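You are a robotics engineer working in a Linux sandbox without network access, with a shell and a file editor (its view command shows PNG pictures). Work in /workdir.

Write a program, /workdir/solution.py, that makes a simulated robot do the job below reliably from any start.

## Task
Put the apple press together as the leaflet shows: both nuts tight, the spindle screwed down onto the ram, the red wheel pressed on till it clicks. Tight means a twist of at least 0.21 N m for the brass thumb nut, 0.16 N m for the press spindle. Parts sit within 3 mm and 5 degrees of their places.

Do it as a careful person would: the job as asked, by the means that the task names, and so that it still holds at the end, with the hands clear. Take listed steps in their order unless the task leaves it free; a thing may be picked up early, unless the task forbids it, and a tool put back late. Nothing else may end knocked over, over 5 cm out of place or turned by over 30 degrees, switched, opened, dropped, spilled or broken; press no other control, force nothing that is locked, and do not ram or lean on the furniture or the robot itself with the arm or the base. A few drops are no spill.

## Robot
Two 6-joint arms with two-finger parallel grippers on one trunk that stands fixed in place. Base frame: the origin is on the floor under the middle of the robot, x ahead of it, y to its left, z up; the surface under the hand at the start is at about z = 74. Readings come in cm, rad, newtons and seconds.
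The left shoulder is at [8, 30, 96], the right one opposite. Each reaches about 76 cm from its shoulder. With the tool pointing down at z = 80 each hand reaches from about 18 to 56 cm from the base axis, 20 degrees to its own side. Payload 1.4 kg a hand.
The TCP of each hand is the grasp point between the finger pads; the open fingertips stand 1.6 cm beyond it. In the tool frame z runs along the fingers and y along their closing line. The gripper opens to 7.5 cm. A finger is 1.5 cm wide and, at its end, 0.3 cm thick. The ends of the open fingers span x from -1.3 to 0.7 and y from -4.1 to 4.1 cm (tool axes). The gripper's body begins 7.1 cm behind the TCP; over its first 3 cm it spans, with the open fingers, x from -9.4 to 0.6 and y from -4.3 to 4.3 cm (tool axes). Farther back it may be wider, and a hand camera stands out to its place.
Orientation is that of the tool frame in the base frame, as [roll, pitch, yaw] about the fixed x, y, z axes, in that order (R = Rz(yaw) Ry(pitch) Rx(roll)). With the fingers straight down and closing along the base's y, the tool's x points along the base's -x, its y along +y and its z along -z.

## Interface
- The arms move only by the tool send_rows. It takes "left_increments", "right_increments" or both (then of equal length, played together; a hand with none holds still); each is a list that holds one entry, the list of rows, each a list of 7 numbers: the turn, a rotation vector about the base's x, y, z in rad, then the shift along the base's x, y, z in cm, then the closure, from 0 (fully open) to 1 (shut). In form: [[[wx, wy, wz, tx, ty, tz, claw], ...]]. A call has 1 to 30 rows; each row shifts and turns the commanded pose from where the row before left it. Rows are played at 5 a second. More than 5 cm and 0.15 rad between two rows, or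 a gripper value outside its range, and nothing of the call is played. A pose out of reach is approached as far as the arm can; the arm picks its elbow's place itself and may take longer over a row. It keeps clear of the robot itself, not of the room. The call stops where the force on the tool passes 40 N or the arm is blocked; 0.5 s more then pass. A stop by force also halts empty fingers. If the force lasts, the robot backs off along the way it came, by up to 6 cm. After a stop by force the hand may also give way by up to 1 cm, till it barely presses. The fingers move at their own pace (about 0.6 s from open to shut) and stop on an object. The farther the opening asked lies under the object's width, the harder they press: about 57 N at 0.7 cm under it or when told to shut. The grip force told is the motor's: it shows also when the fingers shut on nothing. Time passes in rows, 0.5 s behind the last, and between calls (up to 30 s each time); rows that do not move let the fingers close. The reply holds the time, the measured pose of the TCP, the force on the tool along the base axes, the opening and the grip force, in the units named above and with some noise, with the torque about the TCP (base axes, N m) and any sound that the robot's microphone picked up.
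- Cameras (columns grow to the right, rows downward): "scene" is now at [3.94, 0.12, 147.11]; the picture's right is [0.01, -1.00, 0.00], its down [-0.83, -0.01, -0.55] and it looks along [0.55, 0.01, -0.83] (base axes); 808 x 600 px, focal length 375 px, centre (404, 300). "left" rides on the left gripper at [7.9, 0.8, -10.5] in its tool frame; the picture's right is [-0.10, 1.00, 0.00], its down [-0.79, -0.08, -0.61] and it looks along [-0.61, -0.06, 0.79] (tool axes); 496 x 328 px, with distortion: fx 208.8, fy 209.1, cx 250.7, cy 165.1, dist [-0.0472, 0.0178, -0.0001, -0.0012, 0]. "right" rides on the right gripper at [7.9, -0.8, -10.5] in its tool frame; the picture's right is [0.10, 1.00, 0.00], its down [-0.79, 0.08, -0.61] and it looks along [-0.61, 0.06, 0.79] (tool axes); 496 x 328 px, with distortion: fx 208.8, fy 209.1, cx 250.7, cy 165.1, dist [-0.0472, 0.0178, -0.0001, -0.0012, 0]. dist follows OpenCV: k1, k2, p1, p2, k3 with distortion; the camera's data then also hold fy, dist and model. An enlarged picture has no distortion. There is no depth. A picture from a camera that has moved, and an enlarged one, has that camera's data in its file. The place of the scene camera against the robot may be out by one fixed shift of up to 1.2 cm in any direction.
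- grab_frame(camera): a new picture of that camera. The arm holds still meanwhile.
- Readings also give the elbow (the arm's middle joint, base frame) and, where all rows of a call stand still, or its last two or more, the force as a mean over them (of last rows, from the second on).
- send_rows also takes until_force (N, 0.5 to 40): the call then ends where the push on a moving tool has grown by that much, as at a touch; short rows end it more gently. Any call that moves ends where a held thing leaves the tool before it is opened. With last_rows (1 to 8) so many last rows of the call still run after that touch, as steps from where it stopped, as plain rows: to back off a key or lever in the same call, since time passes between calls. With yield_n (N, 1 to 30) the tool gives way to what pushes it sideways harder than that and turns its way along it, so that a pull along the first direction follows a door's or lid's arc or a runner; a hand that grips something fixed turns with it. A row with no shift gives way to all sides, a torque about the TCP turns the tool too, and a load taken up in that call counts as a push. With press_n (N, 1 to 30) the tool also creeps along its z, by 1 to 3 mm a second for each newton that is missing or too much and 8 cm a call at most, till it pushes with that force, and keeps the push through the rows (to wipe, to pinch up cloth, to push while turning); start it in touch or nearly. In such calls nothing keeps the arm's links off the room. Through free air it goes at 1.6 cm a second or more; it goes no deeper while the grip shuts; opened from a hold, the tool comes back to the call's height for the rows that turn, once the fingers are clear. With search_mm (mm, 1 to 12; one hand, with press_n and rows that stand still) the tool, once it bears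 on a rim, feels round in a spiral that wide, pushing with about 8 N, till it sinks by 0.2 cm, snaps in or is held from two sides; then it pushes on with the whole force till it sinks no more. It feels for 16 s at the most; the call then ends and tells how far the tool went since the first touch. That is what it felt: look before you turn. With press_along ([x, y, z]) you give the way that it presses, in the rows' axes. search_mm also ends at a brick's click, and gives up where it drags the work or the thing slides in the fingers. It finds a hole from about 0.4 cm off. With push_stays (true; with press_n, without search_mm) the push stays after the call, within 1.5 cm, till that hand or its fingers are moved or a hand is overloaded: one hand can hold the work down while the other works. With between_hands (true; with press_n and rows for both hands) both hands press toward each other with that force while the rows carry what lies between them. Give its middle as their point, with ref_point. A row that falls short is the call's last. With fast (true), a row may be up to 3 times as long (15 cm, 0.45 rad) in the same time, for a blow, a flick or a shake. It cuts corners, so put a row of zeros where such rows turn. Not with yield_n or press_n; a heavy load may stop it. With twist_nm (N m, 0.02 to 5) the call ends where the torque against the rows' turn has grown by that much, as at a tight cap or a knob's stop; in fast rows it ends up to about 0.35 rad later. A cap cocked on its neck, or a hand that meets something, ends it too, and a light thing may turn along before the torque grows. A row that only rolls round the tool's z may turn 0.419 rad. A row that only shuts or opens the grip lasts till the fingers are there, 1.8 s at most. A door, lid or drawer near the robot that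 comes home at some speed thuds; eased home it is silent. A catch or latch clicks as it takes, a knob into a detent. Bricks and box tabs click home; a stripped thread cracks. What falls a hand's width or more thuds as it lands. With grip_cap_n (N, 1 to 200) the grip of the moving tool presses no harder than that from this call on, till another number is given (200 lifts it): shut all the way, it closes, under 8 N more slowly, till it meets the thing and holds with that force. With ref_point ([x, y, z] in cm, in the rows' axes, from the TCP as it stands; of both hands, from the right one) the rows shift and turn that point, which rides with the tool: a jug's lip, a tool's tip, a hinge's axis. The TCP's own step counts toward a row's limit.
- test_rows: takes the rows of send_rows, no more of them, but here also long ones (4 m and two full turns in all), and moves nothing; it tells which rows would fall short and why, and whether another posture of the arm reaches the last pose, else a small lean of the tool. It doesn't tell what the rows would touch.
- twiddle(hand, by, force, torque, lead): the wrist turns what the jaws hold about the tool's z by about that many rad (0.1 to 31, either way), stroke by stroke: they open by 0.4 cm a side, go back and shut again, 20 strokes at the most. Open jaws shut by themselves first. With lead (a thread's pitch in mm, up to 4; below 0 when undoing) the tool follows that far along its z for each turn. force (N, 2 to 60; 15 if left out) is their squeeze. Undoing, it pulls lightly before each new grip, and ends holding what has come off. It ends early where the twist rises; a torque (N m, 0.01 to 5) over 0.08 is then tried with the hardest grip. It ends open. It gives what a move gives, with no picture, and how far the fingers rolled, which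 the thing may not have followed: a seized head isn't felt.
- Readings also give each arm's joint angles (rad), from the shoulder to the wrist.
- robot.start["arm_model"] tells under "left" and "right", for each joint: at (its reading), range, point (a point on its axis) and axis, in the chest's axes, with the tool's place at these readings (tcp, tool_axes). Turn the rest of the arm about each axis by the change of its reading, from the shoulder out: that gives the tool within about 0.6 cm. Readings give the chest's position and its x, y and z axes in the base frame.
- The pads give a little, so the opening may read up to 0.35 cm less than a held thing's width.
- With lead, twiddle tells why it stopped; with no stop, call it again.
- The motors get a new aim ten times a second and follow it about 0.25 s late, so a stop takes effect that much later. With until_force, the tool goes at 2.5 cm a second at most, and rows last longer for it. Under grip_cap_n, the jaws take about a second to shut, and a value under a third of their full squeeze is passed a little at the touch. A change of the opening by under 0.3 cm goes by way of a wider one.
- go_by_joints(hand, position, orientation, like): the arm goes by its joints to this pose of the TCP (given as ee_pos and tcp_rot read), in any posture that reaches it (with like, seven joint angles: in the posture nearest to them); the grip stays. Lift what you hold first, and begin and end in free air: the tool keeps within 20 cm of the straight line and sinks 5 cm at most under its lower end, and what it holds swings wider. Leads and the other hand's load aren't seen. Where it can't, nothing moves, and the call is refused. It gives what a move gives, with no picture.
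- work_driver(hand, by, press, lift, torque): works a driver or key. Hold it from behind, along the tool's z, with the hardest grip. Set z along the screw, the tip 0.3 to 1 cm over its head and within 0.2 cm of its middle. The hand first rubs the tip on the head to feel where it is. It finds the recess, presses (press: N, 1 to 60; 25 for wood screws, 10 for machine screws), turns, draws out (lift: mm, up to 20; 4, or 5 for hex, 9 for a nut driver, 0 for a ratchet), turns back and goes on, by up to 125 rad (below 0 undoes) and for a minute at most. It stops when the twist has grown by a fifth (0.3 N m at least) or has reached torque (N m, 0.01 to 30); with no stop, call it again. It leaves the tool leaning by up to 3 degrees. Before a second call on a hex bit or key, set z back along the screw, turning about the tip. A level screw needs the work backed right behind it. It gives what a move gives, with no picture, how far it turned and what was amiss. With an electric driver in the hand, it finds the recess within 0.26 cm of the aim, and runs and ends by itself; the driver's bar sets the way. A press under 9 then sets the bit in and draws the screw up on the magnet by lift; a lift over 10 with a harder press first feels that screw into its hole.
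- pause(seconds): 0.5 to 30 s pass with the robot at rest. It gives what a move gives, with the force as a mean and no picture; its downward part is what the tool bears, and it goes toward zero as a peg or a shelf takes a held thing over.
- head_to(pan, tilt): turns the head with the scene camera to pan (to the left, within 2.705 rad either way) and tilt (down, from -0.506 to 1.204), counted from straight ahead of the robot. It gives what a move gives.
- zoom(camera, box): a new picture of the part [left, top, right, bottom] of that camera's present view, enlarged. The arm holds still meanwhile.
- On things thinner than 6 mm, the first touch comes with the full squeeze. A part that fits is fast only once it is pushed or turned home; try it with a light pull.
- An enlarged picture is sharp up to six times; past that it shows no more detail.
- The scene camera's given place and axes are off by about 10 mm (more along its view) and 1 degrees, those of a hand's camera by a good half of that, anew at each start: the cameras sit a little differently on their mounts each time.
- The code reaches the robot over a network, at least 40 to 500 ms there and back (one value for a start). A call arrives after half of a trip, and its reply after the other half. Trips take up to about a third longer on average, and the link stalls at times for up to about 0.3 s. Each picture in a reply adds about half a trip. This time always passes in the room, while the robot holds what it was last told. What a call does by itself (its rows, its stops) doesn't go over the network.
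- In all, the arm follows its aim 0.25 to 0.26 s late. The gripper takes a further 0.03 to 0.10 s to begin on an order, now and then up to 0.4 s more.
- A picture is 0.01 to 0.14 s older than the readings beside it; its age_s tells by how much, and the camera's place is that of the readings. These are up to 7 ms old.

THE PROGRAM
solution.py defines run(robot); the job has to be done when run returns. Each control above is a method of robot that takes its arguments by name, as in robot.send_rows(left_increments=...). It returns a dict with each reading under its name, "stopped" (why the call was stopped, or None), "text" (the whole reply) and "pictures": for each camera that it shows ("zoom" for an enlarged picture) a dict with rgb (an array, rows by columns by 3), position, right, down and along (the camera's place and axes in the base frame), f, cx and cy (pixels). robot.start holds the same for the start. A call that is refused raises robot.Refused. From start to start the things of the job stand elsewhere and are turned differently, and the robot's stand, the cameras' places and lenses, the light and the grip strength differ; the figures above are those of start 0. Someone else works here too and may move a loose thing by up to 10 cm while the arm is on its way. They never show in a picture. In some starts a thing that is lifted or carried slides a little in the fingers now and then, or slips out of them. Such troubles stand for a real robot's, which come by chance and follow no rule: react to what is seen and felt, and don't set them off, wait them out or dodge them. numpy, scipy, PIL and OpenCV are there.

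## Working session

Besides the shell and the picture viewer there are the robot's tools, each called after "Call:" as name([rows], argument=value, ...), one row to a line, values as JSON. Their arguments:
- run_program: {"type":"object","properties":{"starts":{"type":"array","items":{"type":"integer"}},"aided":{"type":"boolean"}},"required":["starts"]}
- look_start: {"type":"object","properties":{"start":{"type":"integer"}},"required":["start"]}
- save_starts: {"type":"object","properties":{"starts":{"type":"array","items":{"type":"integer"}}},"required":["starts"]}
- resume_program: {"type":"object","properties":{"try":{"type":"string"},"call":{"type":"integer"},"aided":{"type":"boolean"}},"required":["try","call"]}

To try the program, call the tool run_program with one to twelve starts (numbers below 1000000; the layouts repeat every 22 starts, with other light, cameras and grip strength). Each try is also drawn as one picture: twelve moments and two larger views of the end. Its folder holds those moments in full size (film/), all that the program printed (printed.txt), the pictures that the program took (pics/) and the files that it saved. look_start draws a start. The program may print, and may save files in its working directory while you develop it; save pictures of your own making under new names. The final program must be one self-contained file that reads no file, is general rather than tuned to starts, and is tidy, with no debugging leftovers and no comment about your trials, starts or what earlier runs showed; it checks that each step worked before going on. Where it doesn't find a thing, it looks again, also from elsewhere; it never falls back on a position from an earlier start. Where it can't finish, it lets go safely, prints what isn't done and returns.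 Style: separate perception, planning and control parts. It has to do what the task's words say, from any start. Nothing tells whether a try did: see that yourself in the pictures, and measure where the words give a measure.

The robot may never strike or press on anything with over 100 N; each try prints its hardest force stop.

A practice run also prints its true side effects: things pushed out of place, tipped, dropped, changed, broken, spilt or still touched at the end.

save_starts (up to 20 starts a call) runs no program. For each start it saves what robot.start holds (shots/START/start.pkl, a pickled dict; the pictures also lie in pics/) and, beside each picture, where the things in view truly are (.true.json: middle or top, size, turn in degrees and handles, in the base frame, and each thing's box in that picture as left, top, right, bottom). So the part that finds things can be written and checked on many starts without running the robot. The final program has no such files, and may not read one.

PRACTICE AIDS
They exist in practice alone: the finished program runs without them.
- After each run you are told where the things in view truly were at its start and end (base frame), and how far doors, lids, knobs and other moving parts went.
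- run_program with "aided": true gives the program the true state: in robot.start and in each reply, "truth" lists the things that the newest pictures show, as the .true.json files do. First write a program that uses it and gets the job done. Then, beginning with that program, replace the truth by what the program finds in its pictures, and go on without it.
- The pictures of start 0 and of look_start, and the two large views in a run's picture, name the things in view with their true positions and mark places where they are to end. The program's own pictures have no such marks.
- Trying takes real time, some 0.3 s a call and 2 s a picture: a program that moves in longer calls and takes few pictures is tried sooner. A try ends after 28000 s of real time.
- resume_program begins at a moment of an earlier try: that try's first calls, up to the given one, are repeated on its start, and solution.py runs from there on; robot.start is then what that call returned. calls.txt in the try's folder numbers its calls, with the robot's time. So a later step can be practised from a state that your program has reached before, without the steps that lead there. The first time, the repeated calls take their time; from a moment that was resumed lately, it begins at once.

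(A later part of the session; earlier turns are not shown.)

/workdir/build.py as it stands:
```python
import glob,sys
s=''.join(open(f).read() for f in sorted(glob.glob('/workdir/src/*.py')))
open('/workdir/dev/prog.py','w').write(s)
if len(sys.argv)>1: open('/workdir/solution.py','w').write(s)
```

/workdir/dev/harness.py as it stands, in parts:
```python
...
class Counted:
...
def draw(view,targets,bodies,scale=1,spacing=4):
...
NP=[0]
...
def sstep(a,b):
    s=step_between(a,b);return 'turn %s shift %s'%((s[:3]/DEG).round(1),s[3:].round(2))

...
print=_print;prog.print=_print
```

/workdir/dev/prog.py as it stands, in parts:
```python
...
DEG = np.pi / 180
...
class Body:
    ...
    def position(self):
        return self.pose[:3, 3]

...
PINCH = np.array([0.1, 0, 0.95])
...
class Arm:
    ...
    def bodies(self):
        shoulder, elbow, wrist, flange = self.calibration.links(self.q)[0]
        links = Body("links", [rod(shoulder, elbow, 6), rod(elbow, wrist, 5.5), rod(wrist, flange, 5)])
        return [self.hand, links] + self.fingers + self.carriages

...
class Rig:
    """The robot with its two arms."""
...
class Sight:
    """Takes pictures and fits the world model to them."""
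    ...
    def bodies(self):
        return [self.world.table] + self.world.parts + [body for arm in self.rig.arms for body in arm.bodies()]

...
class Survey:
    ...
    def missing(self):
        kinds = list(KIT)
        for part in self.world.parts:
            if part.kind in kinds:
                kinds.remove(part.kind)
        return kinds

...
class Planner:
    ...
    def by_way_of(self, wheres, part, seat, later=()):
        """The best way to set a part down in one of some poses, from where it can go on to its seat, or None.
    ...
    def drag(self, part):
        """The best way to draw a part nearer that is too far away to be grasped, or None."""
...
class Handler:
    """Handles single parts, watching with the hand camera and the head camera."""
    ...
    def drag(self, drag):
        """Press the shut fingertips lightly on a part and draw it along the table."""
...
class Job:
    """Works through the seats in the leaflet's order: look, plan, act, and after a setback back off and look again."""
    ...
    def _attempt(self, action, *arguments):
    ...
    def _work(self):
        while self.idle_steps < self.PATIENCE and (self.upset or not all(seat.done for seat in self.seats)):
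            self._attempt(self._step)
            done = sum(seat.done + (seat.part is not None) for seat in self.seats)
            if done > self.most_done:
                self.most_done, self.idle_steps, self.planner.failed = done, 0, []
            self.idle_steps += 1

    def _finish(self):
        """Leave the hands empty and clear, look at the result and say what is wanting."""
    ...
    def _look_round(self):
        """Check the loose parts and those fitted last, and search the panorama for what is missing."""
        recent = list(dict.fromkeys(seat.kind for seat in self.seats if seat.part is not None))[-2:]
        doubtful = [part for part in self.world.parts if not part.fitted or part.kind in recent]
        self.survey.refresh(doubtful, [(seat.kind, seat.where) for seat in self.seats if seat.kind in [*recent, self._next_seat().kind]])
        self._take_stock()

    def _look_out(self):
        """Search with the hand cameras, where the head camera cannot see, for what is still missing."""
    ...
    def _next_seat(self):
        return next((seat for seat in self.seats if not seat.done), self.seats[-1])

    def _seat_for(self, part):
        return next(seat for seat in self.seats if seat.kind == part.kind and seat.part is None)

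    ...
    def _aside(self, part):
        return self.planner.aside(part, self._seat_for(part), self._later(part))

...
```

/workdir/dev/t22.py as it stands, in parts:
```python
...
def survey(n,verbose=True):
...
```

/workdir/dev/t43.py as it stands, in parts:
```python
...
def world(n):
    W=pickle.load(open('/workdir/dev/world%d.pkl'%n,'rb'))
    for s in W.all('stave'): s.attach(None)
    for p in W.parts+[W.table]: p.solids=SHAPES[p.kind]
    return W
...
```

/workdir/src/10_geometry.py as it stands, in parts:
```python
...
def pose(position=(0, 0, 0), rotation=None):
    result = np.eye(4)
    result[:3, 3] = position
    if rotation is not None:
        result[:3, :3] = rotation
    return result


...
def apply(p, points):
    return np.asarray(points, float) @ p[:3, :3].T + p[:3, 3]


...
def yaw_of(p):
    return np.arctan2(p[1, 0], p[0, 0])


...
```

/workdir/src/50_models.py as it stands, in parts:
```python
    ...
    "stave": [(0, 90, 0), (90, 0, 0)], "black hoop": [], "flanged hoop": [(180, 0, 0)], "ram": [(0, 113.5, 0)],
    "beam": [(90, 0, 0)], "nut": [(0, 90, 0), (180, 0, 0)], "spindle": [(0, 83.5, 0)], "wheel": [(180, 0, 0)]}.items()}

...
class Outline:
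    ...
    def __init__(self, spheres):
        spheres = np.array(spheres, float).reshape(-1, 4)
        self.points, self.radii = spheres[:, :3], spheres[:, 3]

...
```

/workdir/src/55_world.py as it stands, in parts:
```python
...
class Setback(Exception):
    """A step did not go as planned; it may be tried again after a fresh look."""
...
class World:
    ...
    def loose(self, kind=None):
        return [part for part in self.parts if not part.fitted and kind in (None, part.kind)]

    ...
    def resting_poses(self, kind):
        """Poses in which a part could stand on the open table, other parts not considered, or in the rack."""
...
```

```bash
cd /workdir; cat src/40_edges.py src/10_geometry.py
```

```text
# =============================================================================
# Perception: fitting the models' edges to pictures
# =============================================================================

def ramp(value, low, high):
    return np.clip((value - low) / (high - low), 0, 1)


def material_odds(rgb):
    """How well each colour suits each material (first axis), from 0 to 1."""
    r, g, b = np.moveaxis(rgb, -1, 0)
    value = np.maximum(np.maximum(r, g), b)
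    coloured = ramp((r - b) / (value + 0.06), 0.15, 0.3)
    yellowish = ramp((g - b) / np.maximum(r - b, 0.02), 0.2, 0.36)
    dark = ramp(value, 0.42, 0.24) * (1 - coloured)
    wood = coloured * yellowish
    red = np.maximum(coloured * (1 - yellowish), ramp(value, 0.14, 0.08))
    return np.stack([red, wood, np.maximum(wood, 0.5 * dark), 1 - 0.85 * coloured, np.maximum(dark, ramp(value, 0.3, 0.15)),
                     dark, (1 - coloured) * ramp(value, 0.1, 0.3), np.full_like(r, 0.8)])


class Camera(Body):
    """A camera, with the gains that make the table look plain grey in its pictures."""

    def __init__(self, name, picture, where, parent=None):
        super().__init__(name, [], where, parent, spread(0.7, 0.7))
        self.f, self.centre = picture["f"], np.array([picture["cx"], picture["cy"]])
        self.size = np.array(np.shape(picture["rgb"])[1::-1], float)
        self.gain = np.ones(3)

    def frame_round(self, points, border, zoom):
        """The box to enlarge, by zoom at the most, so as to see some points with a border in cm."""
        seen = apply(inv(self.pose), points)
        pixels = np.vstack([(seen[:, :2] + sign * border) * self.f / np.maximum(seen[:, 2:], 3) for sign in (-1, 1)])
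        low, high = (np.clip(corner + self.centre, 0, self.size) for corner in (pixels.min(0), pixels.max(0)))
        half = np.clip(np.max((high - low) / self.size), 1 / zoom, 1) * self.size / 2
        middle = np.clip((low + high) / 2, half, self.size - half)
        return [*(middle - half), *(middle + half)]

    def balance(self, view, table_points):
        colours = view.sample(view.project(table_points[view.shows(table_points)])[0][None])[0]
        change = 0.76 / np.median(colours[colours.sum(1) >= np.percentile(colours.sum(1), 40)], 0)
        self.gain = self.gain * change
        view.image *= change.astype(np.float32)


def camera_pose(picture):
    u, _, vt = np.linalg.svd(np.column_stack([picture["right"], picture["down"], picture["along"]]))
    return pose(picture["position"], u @ vt)


class View:
    """One picture without distortion, and the camera body that it was taken from."""

    def __init__(self, picture, camera):
        self.image = np.asarray(picture["rgb"], np.float32) * (camera.gain / 255).astype(np.float32)
        self.f = float(picture["f"])
        self.centre = np.array([picture["cx"], picture["cy"]], float) - 0.5
        self.size = np.array(self.image.shape[1::-1])
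        self.camera = camera

    def project(self, points):
        """Pixels and depths of points."""
        p = apply(inv(self.camera.pose), points)
        return self.centre + self.f * p[..., :2] / np.maximum(p[..., 2:], 1e-3), p[..., 2]

    def rays(self, pixels):
        flat = (np.asarray(pixels, float) - self.centre) / self.f
        return unit(np.concatenate([flat, np.ones(flat.shape[:-1] + (1,))], -1)) @ self.camera.pose[:3, :3].T

    def on_plane(self, pixels, height):
        eye, rays = self.camera.position, self.rays(pixels)
        return eye + rays * ((height - eye[2]) / np.minimum(rays[..., 2], -1e-3))[..., None]

    def shows(self, points, border=4):
        pixels, depth = self.project(points)
        return (depth > 2) & np.all((pixels > border) & (pixels < self.size - 1 - border), -1)

    def sample(self, pixels):
        flat = pixels.reshape(len(pixels), -1, 2).astype(np.float32)
        colours = cv2.remap(self.image, flat[..., 0], flat[..., 1], cv2.INTER_LINEAR, borderMode=cv2.BORDER_REPLICATE)
        return colours.reshape(pixels.shape[:-1] + (3,))


def cast(bodies, eye, rays):
    """Distance, material, normal and body number of what each ray meets first."""
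    depth, material = np.full(len(rays), np.inf), np.full(len(rays), ROOM)
    normal, owner = np.zeros((len(rays), 3)), np.full(len(rays), -1)
    for number, body in enumerate(bodies):
        if not body.solids:
            continue
        where = body.pose
        local_eye, local_rays = apply(inv(where), eye), rays @ where[:3, :3]
        offsets = np.array([s.centre for s in body.solids]) - local_eye
        limits = np.sum(offsets ** 2, 1) - np.array([s.reach for s in body.solids]) ** 2
        near = (local_rays @ offsets.T > np.sqrt(np.maximum(limits, 0))) | (limits < 0)
        for k in np.flatnonzero(near.any(0)):
            chosen = np.flatnonzero(near[:, k])
            t, normals = body.solids[k].hit(local_eye, local_rays[chosen])
            first = t < depth[chosen]
            chosen = chosen[first]
            depth[chosen], normal[chosen] = t[first], normals[first] @ where[:3, :3].T
            material[chosen], owner[chosen] = body.solids[k].material, number
    return depth, material, normal, owner


class Edges:
    """The edge points of some bodies that a view should show, with what lies on their two sides."""

    def __init__(self, view, targets, bodies, spacing):
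        eye = view.camera.position
        pieces = []
        for number, body in enumerate(targets):
            where = body.pose
            local_eye = apply(inv(where), eye)
            for solid in body.solids:
                step = max(spacing * np.linalg.norm(solid.centre - local_eye) / view.f, 0.15)
                p, t, insets = solid.edges(local_eye, step)
                pieces.append((apply(where, p), t @ where[:3, :3].T, insets @ where[:3, :3].T, np.full(len(p), number)))
        points, tangents, insets, owner = map(np.concatenate, zip(*pieces))
        sight = unit(points - eye)
        keep = np.flatnonzero(view.shows(points) & (np.abs(np.sum(sight * tangents, 1)) < 0.98))
        length = np.linalg.norm(points[keep] - eye, axis=1)
        keep = keep[cast(bodies, eye, sight[keep])[0] > length - 0.08]
        across = unit(np.cross(sight[keep], tangents[keep]))
        sides = [cast(bodies, eye, unit(sight[keep] + sign * 1.6 / view.f * across)) for sign in (-1, 1)]
        (depth_a, material_a, normal_a, _), (depth_b, material_b, normal_b, _) = sides
        length = np.linalg.norm(points[keep] - eye, axis=1)
        gap = np.abs(np.minimum(depth_a, 1e3) - np.minimum(depth_b, 1e3))
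        real = (material_a != material_b) | (np.sum(normal_a * normal_b, 1) < 0.6) | (gap > 1.5)
        real &= np.minimum(depth_a, depth_b) > length - 1.2
        keep = keep[real]
        self.points, self.owner = points[keep] + insets[keep], owner[keep]
        self.materials = np.stack([material_a[real], material_b[real]], 1)
        self.pixels, self.depth = view.project(self.points)
        along = unit(view.project(self.points + 0.01 * tangents[keep])[0] - self.pixels)
        self.normals = along[:, ::-1] * (1, -1)
        ahead = view.project(self.points + 0.01 * across[real])[0] - self.pixels
        self.normals *= np.sign(np.sum(ahead * self.normals, 1))[:, None]
        scale = view.f / self.depth[:, None]
        slant = np.sum(self.normals * (self.pixels - view.centre), 1, keepdims=True) / view.f
        self.gradient = (scale * np.hstack([self.normals, -slant])) @ view.camera.pose[:3, :3].T

    def search(self, view, reach, count=4):
        """Offsets and weights of the likeliest picture edges across each point, within its reach in pixels."""
        widest = int(np.max(reach))
        steps = np.arange(-widest - 3, widest + 4)
        line = self.pixels[:, None] + steps[:, None] * self.normals[:, None]
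        along = 1.3 * self.normals[:, None, ::-1] * (1, -1)
        colours = (view.sample(line - along) + view.sample(line) + view.sample(line + along)) / 3
        change = np.linalg.norm(colours[:, 2:] - colours[:, :-2], axis=-1)
        before, middle, after = change[:, 1:-3], change[:, 2:-2], change[:, 3:-1]
        odds = material_odds(colours)
        rows = np.arange(len(line))
        first, second = odds[self.materials[:, 0], rows], odds[self.materials[:, 1], rows]
        suits = (0.04 + 0.96 * np.maximum(first[:, :-6], first[:, 1:-5])) \
            * (0.04 + 0.96 * np.maximum(second[:, 6:], second[:, 5:-1]))
        faint = 0.03 + 0.05 * colours[:, 3:-3].mean(-1)
        inside = np.all((line[:, 3:-3] > 1) & (line[:, 3:-3] < view.size - 2), -1) \
            & (np.abs(steps[3:-3]) <= np.reshape(reach, (-1, 1)))
        weight = middle ** 2 / (middle ** 2 + (2 * faint) ** 2) * suits * inside \
            * ((middle >= before) & (middle > after) & (middle > 0.6 * faint))
        offset = steps[3:-3] + 0.5 * (before - after) / np.minimum(before - 2 * middle + after, -1e-6)
        best = np.argsort(-weight, 1)[:, :count]
        weights = np.take_along_axis(weight, best, 1)
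        return np.where(weights > 0, np.take_along_axis(offset, best, 1), 0), weights


class Fit:
    """Moves the free bodies, within their covariances, till the targets' edges meet those in the views."""

    OUTLIER = 0.06
    REDUNDANCY = 6.0

    def __init__(self, views, targets, bodies, free, passes=3, seek=True):
        self.views, self.targets, self.bodies, self.free = views, targets, bodies, free
        self.start = [body.local for body in free]
        self.root = block_diag(*[np.linalg.cholesky(body.cov + 1e-12 * np.eye(6)) for body in free])
        self.state = np.zeros(len(self.root))
        self.cov = np.eye(len(self.root))
        self.support = {body: 0.0 for body in targets}
        self.seen = {body: 0 for body in targets}
        self.expected = {body: 0 for body in targets}
        self.random = np.random.default_rng(0)
        doubt = np.eye(len(self.root)) * seek
        for turn in range(passes):
            if not self._measure(doubt, 9 if turn == 0 else 6):
                break
            self.state = self._seek(doubt) if seek and turn == 0 else self._settle(self.state, (3, 2, 1.4, 1, 1, 1))
            self._place()
            self._judge()
            doubt = 4 * self.cov + 0.01 * seek * np.eye(len(self.root))

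    def _measure(self, doubt, spacing):
        """Linearise every edge point's offset and look for picture edges near it."""
        parts = []
        for view in self.views:
            edges = Edges(view, self.targets, self.bodies, spacing)
            if len(edges.points) < 3:
                continue
            jacobian = np.hstack([self._slopes(view, edges, body) for body in self.free]) @ self.root
            deviation = np.sqrt(np.sum(jacobian @ doubt * jacobian, 1))
            reach = np.clip(3 * np.minimum(deviation, np.percentile(deviation, 96)) + 3, 5, 90)
            offsets, weights = edges.search(view, reach, 7 if reach.max() > 12 else 3)
            noise = np.hypot(0.5, 0.025 * view.f / edges.depth)
            parts.append((jacobian, offsets + (jacobian @ self.state)[:, None], weights, noise, edges.owner))
        if parts:
            width = max(part[1].shape[1] for part in parts)
            self.jacobian, self.noise, self.owner = (np.concatenate([p[k] for p in parts]) for k in (0, 3, 4))
            self.offsets, self.weights = (
                np.vstack([np.pad(p[k], ((0, 0), (0, width - p[k].shape[1]))) for p in parts]) for k in (1, 2))
        return bool(parts)

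    def _slopes(self, view, edges, body):
        moves = np.array([body in target.lineage() for target in self.targets], float)[edges.owner]
        moves -= body in view.camera.lineage()
        axes = np.eye(3) if body.parent is None else body.parent.pose[:3, :3]
        turning = np.cross(edges.points - body.position, edges.gradient)
        return moves[:, None] * np.hstack([turning @ axes, edges.gradient @ axes])

    def _matches(self, state, width):
        errors = self.offsets - (self.jacobian @ state)[:, None]
        return errors, self.weights * np.exp(-0.5 * (errors / width[:, None]) ** 2)

    def _score(self, state):
        matches = self._matches(state, 1.5 * self.noise)[1].max(1)
        return np.sum(np.log1p(matches / self.OUTLIER)) / self.REDUNDANCY - 0.5 * state @ state

    def _settle(self, state, widths):
        for width in widths:
            sigma = self.noise * width
            errors, matches = self._matches(state, 1.5 * sigma)
            shares = matches / (self.OUTLIER + matches.sum(1, keepdims=True)) / (sigma ** 2 * self.REDUNDANCY)[:, None]
            self.information = (self.jacobian.T * shares.sum(1)) @ self.jacobian + np.eye(len(state))
            state = state + np.linalg.solve(self.information, self.jacobian.T @ np.sum(shares * errors, 1) - state)
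        return state

    def _seek(self, doubt):
        """Try many states at random, and settle the most promising ones."""
        rows = self.random.permutation(len(self.noise))[:300]
        jacobian, offsets, weights = self.jacobian[rows], self.offsets[rows], self.weights[rows]
        width = np.maximum(0.2 * np.linalg.norm(jacobian, axis=1), 1.5 * self.noise[rows])
        states = self.random.standard_normal((1200, len(self.state))) * self.random.uniform(0.4, 1.4, (1200, 1))
        for shrink in (0.25, 0.12, 0):
            errors = ((offsets - (states @ jacobian.T)[..., None]) / width[:, None]).astype(np.float32)
            scores = np.log1p((weights * np.exp(-0.5 * errors ** 2)).max(2) / 0.2).sum(1) - 0.5 * np.sum(states ** 2, 1)
            best = states[np.argsort(-scores)[:12]]
            states = np.vstack([best, np.repeat(best, 30, 0) + shrink * self.random.standard_normal((360, len(doubt)))])
            width = np.maximum(0.6 * width, 1.5 * self.noise[rows])
        coarse = max(np.median(width / self.noise[rows]), 2)
        schedule = np.concatenate([np.geomspace(coarse, 1, 8), [1, 1]])
        settled = [self._settle(state, schedule) for state in [self.state, *best[:8]]]
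        return self._scan(self._settle(max(settled, key=self._score), (1,)))

    def _scan(self, state):
        """Search along the directions that mostly unmatched edges would tell about, such as a stave's length."""
        possible = (self.jacobian.T / (self.REDUNDANCY * self.noise ** 2)) @ self.jacobian + np.eye(len(state))
        for direction in unit(eigh(possible, self.information)[1].T[:-3:-1]):
            line = state + np.outer(np.linspace(-3, 3, 61), direction)
            state = self._settle(max(line, key=self._score), (1.5, 1, 1))
        return state

    def _place(self):
        for body, start, step in zip(self.free, self.start, (self.root @ self.state).reshape(-1, 6)):
            body.local = stepped(start, step)

    def _judge(self):
        self.cov = np.linalg.inv(self.information)
        found = self._matches(self.state, 2 * self.noise)[1].max(1) > 0.12
        for number, body in enumerate(self.targets):
            own = found[self.owner == number]
            self.expected[body], self.seen[body] = len(own), int(own.sum())
            self.support[body] = float(own.sum() / max(len(own), 1))

    def _rows(self, body):
        return self.root[6 * self.free.index(body):][:6]

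    def covariance(self, body):
        return self._rows(body) @ self.cov @ self._rows(body).T

    def recall(self, body, local, cov):
        """Take in where a body was seen before, unless it has clearly moved since."""
        miss, trust = step_between(body.local, local), np.linalg.inv(self.covariance(body) + cov)
        if miss @ trust @ miss < 20:
            gain = self.cov @ self._rows(body).T @ trust
            self.state, self.cov = self.state + gain @ miss, self.cov - gain @ self._rows(body) @ self.cov
            self._place()

    def undo(self):
        for body, start in zip(self.free, self.start):
            body.local = start
import contextlib
import copy
import functools
import itertools

import cv2
import numpy as np
from scipy.linalg import block_diag, eigh
from scipy.spatial import ConvexHull, KDTree
from scipy.spatial.transform import Rotation

# =============================================================================
# Geometry. Lengths are in cm, angles in rad, poses are 4 x 4 matrices.
# =============================================================================

X, Y, Z = np.eye(3)
DEG = np.pi / 180


def unit(v):
    v = np.asarray(v, float)
    return v / np.maximum(np.linalg.norm(v, axis=-1, keepdims=True), 1e-12)


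def rot(vector):
    """Rotation matrix of a rotation vector."""
    return Rotation.from_rotvec(np.array(vector, float)).as_matrix()


def rotvec(matrix):
    return Rotation.from_matrix(np.array(matrix)).as_rotvec()


def pose(position=(0, 0, 0), rotation=None):
    result = np.eye(4)
    result[:3, 3] = position
    if rotation is not None:
        result[:3, :3] = rotation
    return result


def upright(x, y, z, yaw=0.0):
    return pose((x, y, z), rot(Z * yaw))


def inv(p):
    return pose(-p[:3, :3].T @ p[:3, 3], p[:3, :3].T)


def apply(p, points):
    return np.asarray(points, float) @ p[:3, :3].T + p[:3, 3]


def shifted(p, offset):
    return pose(offset) @ p


def turned(p, vector, about):
    """The pose turned by a rotation vector about a point."""
    r = rot(vector)
    return pose(np.asarray(about) - r @ about, r) @ p


def step_between(a, b):
    """Turn and shift, in base axes, that lead from pose a to pose b."""
    return np.concatenate([rotvec(b[:3, :3] @ a[:3, :3].T), b[:3, 3] - a[:3, 3]])


def stepped(p, step):
    return pose(p[:3, 3] + step[3:], rot(step[:3]) @ p[:3, :3])


def yaw_of(p):
    return np.arctan2(p[1, 0], p[0, 0])


def tilt_of(p):
    return np.arccos(np.clip(p[2, 2], -1, 1))


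def wrap(angle, period=2 * np.pi):
    return (angle + period / 2) % period - period / 2
```

```bash
cd /workdir; sed -i 's/"spindle": \[(0, 83.5, 0)\]/"spindle": [(0, 81.8, 0)]/' src/50_models.py
cat > dev/e22.py <<'EOF'
from e6 import *
import traceback
def clock(j): return 'call %d t %.0f'%(j.rig.robot.n,j.rig.robot.last.get('time_s',0))
def tell(m):
    if isinstance(m,Drag): print('PLAN drag',m.part.kind,m.arm.name,m.part.position.round(1),m.way.round(1),'%.1f'%m.rating);return
    g=m.grasp;print('PLAN',m.part.kind,m.arm.name,'w',g.width,'lean',g.lean,'pinch',apply(g.tool,PINCH).round(1),'early',m.put.early,'%.1f/%.1f'%(m.get.rating,m.put.rating),'from',m.part.position.round(1),'to',m.put.where[:3,3].round(1),'seat' if isinstance(m.station,Seat) else 'table')
_reach=Handler.reach
def reach(self,arm,target,*a,**k):
    n=arm.rig.robot.n;_reach(self,arm,target,*a,**k)
    print('   reach',arm.rig.robot.n-n,sstep(arm.pose@pose(PINCH),target@pose(PINCH)),'F',arm.force,'w',arm.width)
Handler.reach=reach
_co=Job._carry_out
def co(self,m): tell(m);_co(self,m)
Job._carry_out=co
_step=Job._step
def step(self):
    self.k=getattr(self,'k',0)+1
    print('== STEP',self.k,self._next_seat().kind,clock(self),'real',time.strftime('%H:%M:%S'));pickle.dump(self,open('s%02d.pkl'%self.k,'wb'))
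    _step(self)
Job._step=step
_pan=Sight.panorama
def pan(self,first=False):
    v=_pan(self,first)
    if not first: cv2.imwrite('pan_%03d.jpg'%NP[0],draw(v,[p for p in self.world.parts],self.bodies(),1,7));print(' panorama',NP[0])
    return v
Sight.panorama=pan
_init=Setback.__init__
def init(self,*a):
    Exception.__init__(self,*a);print('!! SETBACK',a,[f.name for f in traceback.extract_stack()[-5:-1]])
Setback.__init__=init
_take=Rig.take
def take(self,reply):
    h=[l for l in reply['text'].splitlines() if l.startswith('heard')]
    if h: print('   ##',h)
    if reply.get('stopped'): print('   ## stopped',reply['stopped'])
    _take(self,reply)
Rig.take=take
def start_no(): return int(os.getcwd().split('start')[-1])
def ready(robot):
    j=Job(Counted(robot));ok=any(j._attempt(j._get_ready,a) for a in j.HEAD_AIMS)
    print('READY',ok,clock(j),'missing',j.survey.missing(),'to clear',[p.kind for p in j.to_clear])
    for p in j.world.parts:
        if p.kind!='stave': print('  ',p.kind,p.position.round(1),round(yaw_of(p.pose)/DEG))
    return j
def run(robot):
    j=ready(robot)
    try: j._work();j._finish()
    except Exception: print(traceback.format_exc())
    print('END',clock(j));pickle.dump(j,open('end.pkl','wb'))
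EOF
cat > dev/e23.py <<'EOF'
from e22 import *
def run(robot):
    j=ready(robot);n=start_no()%22
    pickle.dump(j,open('ready.pkl','wb'))
    try:
        for kind in {3:['wheel'],4:['nut'],13:['nut'],6:['nut']}[n]:
            far=max(j.world.loose(kind),key=lambda p:min(np.linalg.norm(p.position[:2]-a.chain.origin[:2]) for a in j.rig.arms))
            if n!=6:
                m=j.planner.drag(far);j._attempt(j._carry_out,m)
            j._attempt(j._clear_hands);j._look_round();j._look_out()
            far=max(j.world.loose(kind),key=lambda p:min(np.linalg.norm(p.position[:2]-a.chain.origin[:2]) for a in j.rig.arms))
            print('now',far.position)
            m=j._aside(far) or j.planner.by_way_of(j.world.resting_poses(kind),far,j._seat_for(far));j._attempt(j._carry_out,m)
        j._finish()
    except Exception: print(traceback.format_exc())
    print('END',clock(j))
EOF
python3 build.py; cat > solution.py <<'EOF'
import sys; sys.path.insert(0,'/workdir/dev')
from e23 import run
EOF
python3 -c "import solution"
```

```text
(no output)
```

Call:
run_program(starts=[3,4,13,6])

```text
start 3: the program ran to its end; ended at 151 s after 63 calls; force stops 0; side effects: none; picture: runs/046_start3/film.png
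truly, at the start (base frame, cm): oak stave middle [34.3, 23.3, 79.6], turned -90.0 degrees; oak stave middle [34.3, 19.1, 79.6], turned -90.0 degrees; oak stave middle [34.3, 14.9, 79.6], turned -90.0 degrees; oak stave middle [34.3, 10.7, 79.6], turned -90.0 degrees; oak stave middle [39.5, 23.3, 79.6], turned -90.0 degrees; oak stave middle [39.5, 19.1, 79.6], turned -90.0 degrees; oak stave middle [39.5, 14.9, 79.6], turned -90.0 degrees; oak stave middle [39.5, 10.7, 79.6], turned -90.0 degrees; oak stave middle [44.7, 23.3, 79.6], turned -90.0 degrees; oak stave middle [44.7, 19.1, 79.6], turned -90.0 degrees; oak stave middle [44.7, 14.9, 79.6], turned -90.0 degrees; oak stave middle [44.7, 10.7, 79.6], turned -90.0 degrees; black hoop middle [58.3, 19.4, 74.8], turned 109.0 degrees; flanged hoop middle [51.5, -32.4, 74.8], turned 170.0 degrees; pressing ram middle [35.8, -1.2, 78.9], turned -82.0 degrees; cross beam middle [34.7, -32.7, 75.6], turned -89.0 degrees
truly, at the end (base frame, cm): oak stave middle [34.3, 23.3, 79.6], turned -90.0 degrees; oak stave middle [34.3, 19.1, 79.6], turned -90.0 degrees; oak stave middle [34.3, 14.9, 79.6], turned -90.0 degrees; oak stave middle [34.3, 10.7, 79.6], turned -90.0 degrees; oak stave middle [39.5, 23.3, 79.6], turned -90.0 degrees; oak stave middle [39.5, 19.1, 79.6], turned -90.0 degrees; oak stave middle [39.5, 14.9, 79.6], turned -90.0 degrees; oak stave middle [39.5, 10.7, 79.6], turned -90.0 degrees; oak stave middle [44.7, 23.3, 79.6], turned -90.0 degrees; oak stave middle [44.7, 19.1, 79.6], turned -90.0 degrees; oak stave middle [44.7, 14.9, 79.6], turned -90.0 degrees; oak stave middle [44.7, 10.7, 79.6], turned -90.0 degrees; black hoop middle [58.3, 19.4, 74.8], turned 109.0 degrees; flanged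 hoop middle [51.5, -32.4, 74.8], turned 170.0 degrees; pressing ram middle [35.8, -1.2, 78.9], turned -82.0 degrees; cross beam middle [34.7, -32.7, 75.6], turned -89.0 degrees

start 4: the program ran to its end; ended at 138 s after 58 calls; force stops 0; side effects: none; picture: runs/046_start4/film.png
truly, at the start (base frame, cm): oak stave middle [34.3, 33.3, 79.6], turned -90.0 degrees; oak stave middle [34.3, 29.1, 79.6], turned -90.0 degrees; oak stave middle [34.3, 24.9, 79.6], turned -90.0 degrees; oak stave middle [34.3, 20.7, 79.6], turned -90.0 degrees; oak stave middle [39.5, 33.3, 79.6], turned -90.0 degrees; oak stave middle [39.5, 29.1, 79.6], turned -90.0 degrees; oak stave middle [39.5, 24.9, 79.6], turned -90.0 degrees; oak stave middle [39.5, 20.7, 79.6], turned -90.0 degrees; oak stave middle [44.7, 33.3, 79.6], turned -90.0 degrees; oak stave middle [44.7, 29.1, 79.6], turned -90.0 degrees; oak stave middle [44.7, 24.9, 79.6], turned -90.0 degrees; oak stave middle [44.7, 20.7, 79.6], turned -90.0 degrees; black hoop middle [62.1, 36.3, 74.8], turned 109.0 degrees; flanged hoop middle [37.8, -2.3, 74.8], turned 80.0 degrees; pressing ram middle [49.5, -49.3, 78.9], turned 176.0 degrees; cross beam middle [34.9, -34.3, 75.6], turned -94.0 degrees
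truly, at the end (base frame, cm): oak stave middle [34.3, 33.3, 79.6], turned -90.0 degrees; oak stave middle [34.3, 29.1, 79.6], turned -90.0 degrees; oak stave middle [34.3, 24.9, 79.6], turned -90.0 degrees; oak stave middle [34.3, 20.7, 79.6], turned -90.0 degrees; oak stave middle [39.5, 33.3, 79.6], turned -90.0 degrees; oak stave middle [39.5, 29.1, 79.6], turned -90.0 degrees; oak stave middle [39.5, 24.9, 79.6], turned -90.0 degrees; oak stave middle [39.5, 20.7, 79.6], turned -90.0 degrees; oak stave middle [44.7, 33.3, 79.6], turned -90.0 degrees; oak stave middle [44.7, 29.1, 79.6], turned -90.0 degrees; oak stave middle [44.7, 24.9, 79.6], turned -90.0 degrees; oak stave middle [44.7, 20.7, 79.6], turned -90.0 degrees; black hoop middle [62.1, 36.3, 74.8], turned 109.0 degrees; flanged hoop middle [37.8, -2.3, 74.8], turned 80.0 degrees; pressing ram middle [49.5, -49.3, 78.9], turned 176.0 degrees; cross beam middle [34.9, -34.3, 75.6], turned -94.0 degrees

start 13: the program ran to its end; ended at 156 s after 71 calls; force stops 0; side effects: none; picture: runs/046_start13/film.png
truly, at the start (base frame, cm): oak stave middle [34.3, 33.3, 79.6], turned -90.0 degrees; oak stave middle [34.3, 29.1, 79.6], turned -90.0 degrees; oak stave middle [34.3, 24.9, 79.6], turned -90.0 degrees; oak stave middle [34.3, 20.7, 79.6], turned -90.0 degrees; oak stave middle [39.5, 33.3, 79.6], turned -90.0 degrees; oak stave middle [39.5, 29.1, 79.6], turned -90.0 degrees; oak stave middle [39.5, 24.9, 79.6], turned -90.0 degrees; oak stave middle [39.5, 20.7, 79.6], turned -90.0 degrees; oak stave middle [44.7, 33.3, 79.6], turned -90.0 degrees; oak stave middle [44.7, 29.1, 79.6], turned -90.0 degrees; oak stave middle [44.7, 24.9, 79.6], turned -90.0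 degrees; oak stave middle [44.7, 20.7, 79.6], turned -90.0 degrees; black hoop middle [58.0, 26.5, 74.8], turned -4.0 degrees; flanged hoop middle [61.8, -23.1, 74.8], turned -82.0 degrees; pressing ram middle [42.3, -18.7, 78.9], turned 3.0 degrees; cross beam middle [31.6, -27.2, 75.6], turned -89.0 degrees
truly, at the end (base frame, cm): oak stave middle [34.3, 33.3, 79.6], turned -90.0 degrees; oak stave middle [34.3, 29.1, 79.6], turned -90.0 degrees; oak stave middle [34.3, 24.9, 79.6], turned -90.0 degrees; oak stave middle [34.3, 20.7, 79.6], turned -90.0 degrees; oak stave middle [39.5, 33.3, 79.6], turned -90.0 degrees; oak stave middle [39.5, 29.1, 79.6], turned -90.0 degrees; oak stave middle [39.5, 24.9, 79.6], turned -90.0 degrees; oak stave middle [39.5, 20.7, 79.6], turned -90.0 degrees; oak stave middle [44.7, 33.3, 79.6], turned -90.0 degrees; oak stave middle [44.7, 29.1, 79.6], turned -90.0 degrees; oak stave middle [44.7, 24.9, 79.6], turned -90.0 degrees; oak stave middle [44.7, 20.7, 79.6], turned -90.0 degrees; black hoop middle [58.0, 26.5, 74.8], turned -4.0 degrees; flanged hoop middle [61.8, -23.1, 74.8], turned -82.0 degrees; pressing ram middle [42.3, -18.7, 78.9], turned 3.0 degrees; cross beam middle [31.6, -27.2, 75.6], turned -89.0 degrees

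start 6: the program ran to its end; ended at 116 s after 49 calls; force stops 0; side effects: none; picture: runs/046_start6/film.png
truly, at the start (base frame, cm): oak stave middle [34.3, 28.3, 79.6], turned -90.0 degrees; oak stave middle [34.3, 24.1, 79.6], turned -90.0 degrees; oak stave middle [34.3, 19.9, 79.6], turned -90.0 degrees; oak stave middle [34.3, 15.7, 79.6], turned -90.0 degrees; oak stave middle [39.5, 28.3, 79.6], turned -90.0 degrees; oak stave middle [39.5, 24.1, 79.6], turned -90.0 degrees; oak stave middle [39.5, 19.9, 79.6], turned -90.0 degrees; oak stave middle [39.5, 15.7, 79.6], turned -90.0 degrees; oak stave middle [44.7, 28.3, 79.6], turned -90.0 degrees; oak stave middle [44.7, 24.1, 79.6], turned -90.0 degrees; oak stave middle [44.7, 19.9, 79.6], turned -90.0 degrees; oak stave middle [44.7, 15.7, 79.6], turned -90.0 degrees; black hoop middle [62.2, 32.6, 74.8], turned 40.0 degrees; flanged hoop middle [68.3, -36.1, 74.8], turned 161.0 degrees; pressing ram middle [49.9, -27.0, 78.9], turned -99.0 degrees; cross beam middle [33.9, -33.9, 75.6], turned -91.0 degrees
truly, at the end (base frame, cm): oak stave middle [34.3, 28.3, 79.6], turned -90.0 degrees; oak stave middle [34.3, 24.1, 79.6], turned -90.0 degrees; oak stave middle [34.3, 19.9, 79.6], turned -90.0 degrees; oak stave middle [34.3, 15.7, 79.6], turned -90.0 degrees; oak stave middle [39.5, 28.3, 79.6], turned -90.0 degrees; oak stave middle [39.5, 24.1, 79.6], turned -90.0 degrees; oak stave middle [39.5, 19.9, 79.6], turned -90.0 degrees; oak stave middle [39.5, 15.7, 79.6], turned -90.0 degrees; oak stave middle [44.7, 28.3, 79.6], turned -90.0 degrees; oak stave middle [44.7, 24.1, 79.6], turned -90.0 degrees; oak stave middle [44.7, 19.9, 79.6], turned -90.0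 degrees; oak stave middle [44.7, 15.7, 79.6], turned -90.0 degrees; black hoop middle [62.2, 32.6, 74.8], turned 40.0 degrees; flanged hoop middle [68.3, -36.1, 74.8], turned 161.0 degrees; pressing ram middle [49.9, -27.0, 78.9], turned -99.0 degrees; cross beam middle [33.9, -33.9, 75.6], turned -91.0 degrees
```

```bash
cd /workdir; for s in 3 4 13 6; do echo "=== $s"; cut -c1-220 runs/046_start$s/log.txt | tail -n 42; done
```

```text
=== 3
  there? stave [39.6 23.5 74.6] 1.00/72 vis 0.75
  there? stave [44.8 10.9 74.6] 1.00/71 vis 0.73
  there? stave [44.8 15.1 74.6] 0.99/71 vis 0.73
  there? stave [44.8 19.3 74.6] 1.00/68 vis 0.71
  there? stave [44.8 23.5 74.6] 0.96/67 vis 0.73
  there? beam [ 34.8 -32.6  74. ] 0.99/297 vis 1.00
  there? ram [35.9 -1.  74. ] 0.97/172 vis 1.00
  there? wheel [ 75.2 -48.2  74. ] 0.95/97 vis 1.00
  there? black hoop [58.3 19.6 74. ] 0.98/278 vis 0.98
  there? flanged hoop [ 51.6 -32.2  74. ] 0.98/382 vis 1.00
  there? nut [ 34.1 -54.6  74. ] 1.00/50 vis 1.00
  there? nut [ 60.2 -54.9  74. ] 0.98/42 vis 1.00
  there? spindle [ 40.  -15.3  74. ] 0.97/92 vis 1.00
now [ 75.25 -48.21  74.  ]
PLAN wheel right w 3.18 lean -55 pinch [0. 0. 2.] early 0.0 -1.8/-1.5 from [ 75.2 -48.2  74. ] to [ 64. -44.  74.] table
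   reach 0 turn [ 0.2 -0.2  0.4] shift [0.04 0.12 0.36] F [0.4 1.1 0.3] w 4.74
 fix 10 r BAD nut 0.00/0 wheel 0.81/198 | hand turn [0. 0. 0.] shift [0. 0. 0.] | turn [0. 0. 0.] shift [0. 0. 0.] 0.1s
!! SETBACK ('the wheel is not where it was',) ['co', '_carry_out', 'pick', '_close_in']
Setback: the wheel is not where it was
 panorama 12
  there? stave [34.3 10.9 74.6] 1.00/76 vis 0.75
  there? stave [34.3 15.1 74.6] 0.99/75 vis 0.75
  there? stave [34.3 19.3 74.6] 1.00/75 vis 0.75
  there? stave [34.3 23.5 74.6] 0.97/75 vis 0.75
  there? stave [39.6 10.9 74.6] 0.99/75 vis 0.75
  there? stave [39.5 15.1 74.6] 0.97/75 vis 0.75
  there? stave [39.6 19.3 74.6] 0.99/72 vis 0.75
  there? stave [39.6 23.5 74.6] 1.00/72 vis 0.75
  there? stave [44.8 10.9 74.6] 1.00/71 vis 0.73
  there? stave [44.8 15.1 74.6] 1.00/71 vis 0.73
  there? stave [44.8 19.3 74.6] 1.00/68 vis 0.71
  there? stave [44.8 23.5 74.6] 0.96/67 vis 0.73
  there? beam [ 34.8 -32.6  74. ] 0.99/297 vis 1.00
  there? ram [35.9 -1.  74. ] 0.97/172 vis 1.00
  there? wheel [ 75.2 -48.2  74. ] 0.95/96 vis 1.00
  there? black hoop [58.3 19.6 74. ] 0.99/278 vis 0.98
  there? flanged hoop [ 51.6 -32.2  74. ] 0.98/382 vis 1.00
  there? nut [ 34.1 -54.6  74. ] 1.00/50 vis 1.00
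  there? nut [ 60.2 -54.9  74. ] 0.98/42 vis 1.00
  there? spindle [ 40.  -15.3  74. ] 0.98/92 vis 1.00
Not done: stave (not fitted), stave (not fitted), stave (not fitted), stave (not fitted), stave (not fitted), stave (not fitted), stave (not fitted), stave (not fitted), stave (not fitted), stave (not fitted), stave (not
END call 63 t 0
=== 4
 fix 8 r ok nut 1.00/160 | hand turn [-0.1  0.3 -0. ] shift [ 0.01 -0.03 -0.3 ] | turn [ 0. -0.  0.] shift [ 0.   -0.03  0.  ] 0.1s
   reach 2 turn [ 0.  -0.1  0. ] shift [-0.01  0.1  -0.06] F [0.2 0.3 1.2] w 0.0
   reach 1 turn [ 0.1 -0.6 -0. ] shift [ 0.14 -0.07 -0.06] F [ 3.4 -0.2  0.5] w 0.0
 panorama 10
  there? stave [33.7 21.1 74.6] 0.89/61 vis 0.75
  there? stave [33.7 25.3 74.6] 0.97/61 vis 0.75
  there? stave [33.7 29.5 74.6] 0.98/56 vis 0.75
  there? stave [33.8 33.7 74.6] 1.00/56 vis 0.75
  there? stave [38.9 21.1 74.6] 0.95/59 vis 0.75
  there? stave [38.9 25.3 74.6] 1.00/57 vis 0.75
  there? stave [38.9 29.5 74.6] 0.98/56 vis 0.75
  there? stave [38.9 33.7 74.6] 1.00/56 vis 0.75
  there? stave [44.1 21.  74.6] 0.95/56 vis 0.75
  there? stave [44.1 25.2 74.6] 0.96/56 vis 0.73
  there? stave [44.1 29.4 74.6] 0.98/53 vis 0.73
  there? stave [44.1 33.6 74.6] 0.98/53 vis 0.73
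  there? beam [ 33.8 -34.   74. ] 0.99/244 vis 1.00
  there? ram [ 48.4 -49.1  74. ] 0.97/132 vis 1.00
  there? wheel [ 52.6 -23.7  74. ] 0.94/96 vis 1.00
  there? black hoop [61.6 36.5 74. ] 0.86/211 vis 1.00
  there? flanged hoop [37. -2. 74.] 0.96/320 vis 0.95
  there? nut [ 61.7 -41.5  74. ] 0.91/35 vis 1.00
  there? nut [ 66.7 -16.   74. ] 0.00/29 vis 0.94
  there? spindle [ 46.3 -37.1  74. ] 0.91/75 vis 1.00
  search nut (array([ 73.7, -14.3,  74. ]), 0, np.float32(1.8518918), False)
now [ 73.72 -14.33  74.  ]
Traceback (most recent call last):
  File "/workdir/dev/e23.py", line 13, in run
    m=j._aside(far) or j.planner.by_way_of(j.world.resting_poses(kind),far,j._seat_for(far));j._attempt(j._carry_out,m)
                                                                                             ~~~~~~~~~~^^^^^^^^^^^^^^^^
  File "/workdir/dev/prog.py", line 2649, in _attempt
    action(*arguments)
    ~~~~~~^^^^^^^^^^^^
  File "/workdir/dev/e22.py", line 13, in co
    def co(self,m): tell(m);_co(self,m)
                    ~~~~^^^
  File "/workdir/dev/e22.py", line 6, in tell
    g=m.grasp;print('PLAN',m.part.kind,m.arm.name,'w',g.width,'lean',g.lean,'pinch',apply(g.tool,PINCH).round(1),'early',m.put.early,'%.1f/%.1f'%(m.get.rating,m.put.rating),'from',m.part.position.round(1),'to',m.put.wher
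      ^^^^^^^
AttributeError: 'NoneType' object has no attribute 'grasp'

END call 58 t 0
=== 13
  there? stave [45.  29.2 74.6] 1.00/67 vis 0.73
  there? stave [45.  33.4 74.6] 0.98/66 vis 0.73
  there? beam [ 31.9 -27.2  74. ] 0.99/308 vis 1.00
  there? ram [ 42.6 -18.7  74. ] 0.97/194 vis 1.00
  there? wheel [ 55.5 -45.   74. ] 0.96/109 vis 1.00
  there? black hoop [58.3 26.6 74. ] 0.93/257 vis 0.89
  there? flanged hoop [ 62.  -23.1  74. ] 0.99/376 vis 1.00
  there? nut [ 69.5 -30.2  74. ] 0.00/46 vis 1.00
  there? nut [ 37.9 -37.9  74. ] 1.00/55 vis 1.00
  there? spindle [32.7 -3.  74. ] 0.98/83 vis 1.00
  search nut (array([ 74.9, -30.6,  74. ]), 0, np.float32(1.7091854), False)
now [ 74.93 -30.64  74.  ]
PLAN nut right w 3.08 lean -52 pinch [0.  0.  1.4] early 0.0 -0.9/-0.5 from [ 74.9 -30.6  74. ] to [ 40. -56.  74.] table
   reach 0 turn [ 0.   0.2 -0.1] shift [-0.09  0.19  0.22] F [ 0.3 -0.4  1.4] w 4.67
 fix 10 r ok flanged hoop 0.97/496 nut 0.62/113 | hand turn [-0.   0.2 -0. ] shift [ 0.04 -0.02 -0.36] | turn [-0. -0.  0.] shift [-0.03 -0.    0.  ] 0.2s
   reach 1 turn [0.1 0.3 0.2] shift [-0.05  0.27 -0.36] F [-11.9  -0.5   3. ] w 4.67
 fix 12 r BAD flanged hoop 0.97/499 nut 0.45/90 | hand turn [0. 0. 0.] shift [0. 0. 0.] | turn [0. 0. 0.] shift [0. 0. 0.] 0.1s
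!! SETBACK ('the nut is not where it was',) ['co', '_carry_out', 'pick', '_close_in']
Setback: the nut is not where it was
 panorama 14
  there? stave [34.6 20.8 74.6] 0.96/75 vis 0.75
  there? stave [34.6 25.  74.6] 0.97/75 vis 0.75
  there? stave [34.6 29.2 74.6] 1.00/72 vis 0.75
  there? stave [34.6 33.4 74.6] 1.00/72 vis 0.75
  there? stave [39.8 20.8 74.6] 0.92/75 vis 0.75
  there? stave [39.8 25.  74.6] 1.00/72 vis 0.75
  there? stave [39.8 29.2 74.6] 0.93/70 vis 0.75
  there? stave [39.8 33.4 74.6] 0.99/68 vis 0.75
  there? stave [45.  20.8 74.6] 0.99/69 vis 0.73
  there? stave [45.  25.  74.6] 0.97/67 vis 0.73
  there? stave [45.  29.2 74.6] 1.00/67 vis 0.73
  there? stave [45.  33.4 74.6] 0.98/66 vis 0.73
  there? beam [ 31.9 -27.2  74. ] 0.99/308 vis 1.00
  there? ram [ 42.6 -18.7  74. ] 0.96/194 vis 1.00
  there? wheel [ 55.5 -45.   74. ] 0.96/109 vis 1.00
  there? black hoop [58.3 26.6 74. ] 0.92/257 vis 0.89
  there? flanged hoop [ 62.  -23.1  74. ] 0.99/376 vis 1.00
  there? nut [ 37.9 -37.9  74. ] 1.00/55 vis 1.00
  there? spindle [32.7 -3.  74. ] 1.00/83 vis 1.00
  there? nut [ 74.9 -30.6  74. ] 0.82/45 vis 1.00
Not done: stave (not fitted), stave (not fitted), stave (not fitted), stave (not fitted), stave (not fitted), stave (not fitted), stave (not fitted), stave (not fitted), stave (not fitted), stave (not fitted), stave (not
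END call 71 t 0
=== 6
   nut [35.9 -9.3 74. ] 0
   nut [62.2 -7.3 75.7] 0
   spindle [ 55.8 -15.9  74. ] -8
 panorama 10
  there? stave [33.5 14.7 74.6] 0.96/68 vis 0.75
  there? stave [33.5 18.9 74.6] 1.00/68 vis 0.75
  there? stave [33.5 23.1 74.6] 0.96/68 vis 0.75
  there? stave [33.5 27.3 74.6] 0.98/65 vis 0.75
  there? stave [38.7 14.7 74.6] 0.91/68 vis 0.75
  there? stave [38.7 18.9 74.6] 0.97/65 vis 0.75
  there? stave [38.7 23.1 74.6] 0.95/65 vis 0.75
  there? stave [38.7 27.3 74.6] 0.98/65 vis 0.75
  there? stave [43.9 14.7 74.6] 0.98/64 vis 0.73
  there? stave [43.9 18.9 74.6] 0.97/63 vis 0.71
  there? stave [43.9 23.1 74.6] 0.97/63 vis 0.73
  there? stave [43.9 27.3 74.6] 0.97/63 vis 0.73
  there? beam [ 33.2 -35.   74. ] 0.98/272 vis 1.00
  there? ram [ 49.3 -28.1  74. ] 0.97/164 vis 1.00
  there? wheel [ 56.7 -57.8  74. ] 0.96/91 vis 1.00
  there? black hoop [61.4 31.7 74. ] 0.94/247 vis 1.00
  there? flanged hoop [ 67.5 -37.   74. ] 0.97/322 vis 1.00
  there? nut [35.9 -9.3 74. ] 0.98/55 vis 1.00
  there? nut [62.3 -7.1 75.7] 1.00/10 vis 0.14
  there? spindle [ 55.6 -16.2  74. ] 0.42/65 vis 0.80
  search spindle (array([ 71.5, -31.9,  74.5]), 82, np.float32(0.9588226), False)
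now [62.19 -7.34 75.7 ]
Traceback (most recent call last):
  File "/workdir/dev/e23.py", line 13, in run
    m=j._aside(far) or j.planner.by_way_of(j.world.resting_poses(kind),far,j._seat_for(far));j._attempt(j._carry_out,m)
                                                                                             ~~~~~~~~~~^^^^^^^^^^^^^^^^
  File "/workdir/dev/prog.py", line 2649, in _attempt
    action(*arguments)
    ~~~~~~^^^^^^^^^^^^
  File "/workdir/dev/e22.py", line 13, in co
    def co(self,m): tell(m);_co(self,m)
                    ~~~~^^^
  File "/workdir/dev/e22.py", line 6, in tell
    g=m.grasp;print('PLAN',m.part.kind,m.arm.name,'w',g.width,'lean',g.lean,'pinch',apply(g.tool,PINCH).round(1),'early',m.put.early,'%.1f/%.1f'%(m.get.rating,m.put.rating),'from',m.part.position.round(1),'to',m.put.wher
      ^^^^^^^
AttributeError: 'NoneType' object has no attribute 'grasp'

END call 49 t 0
```

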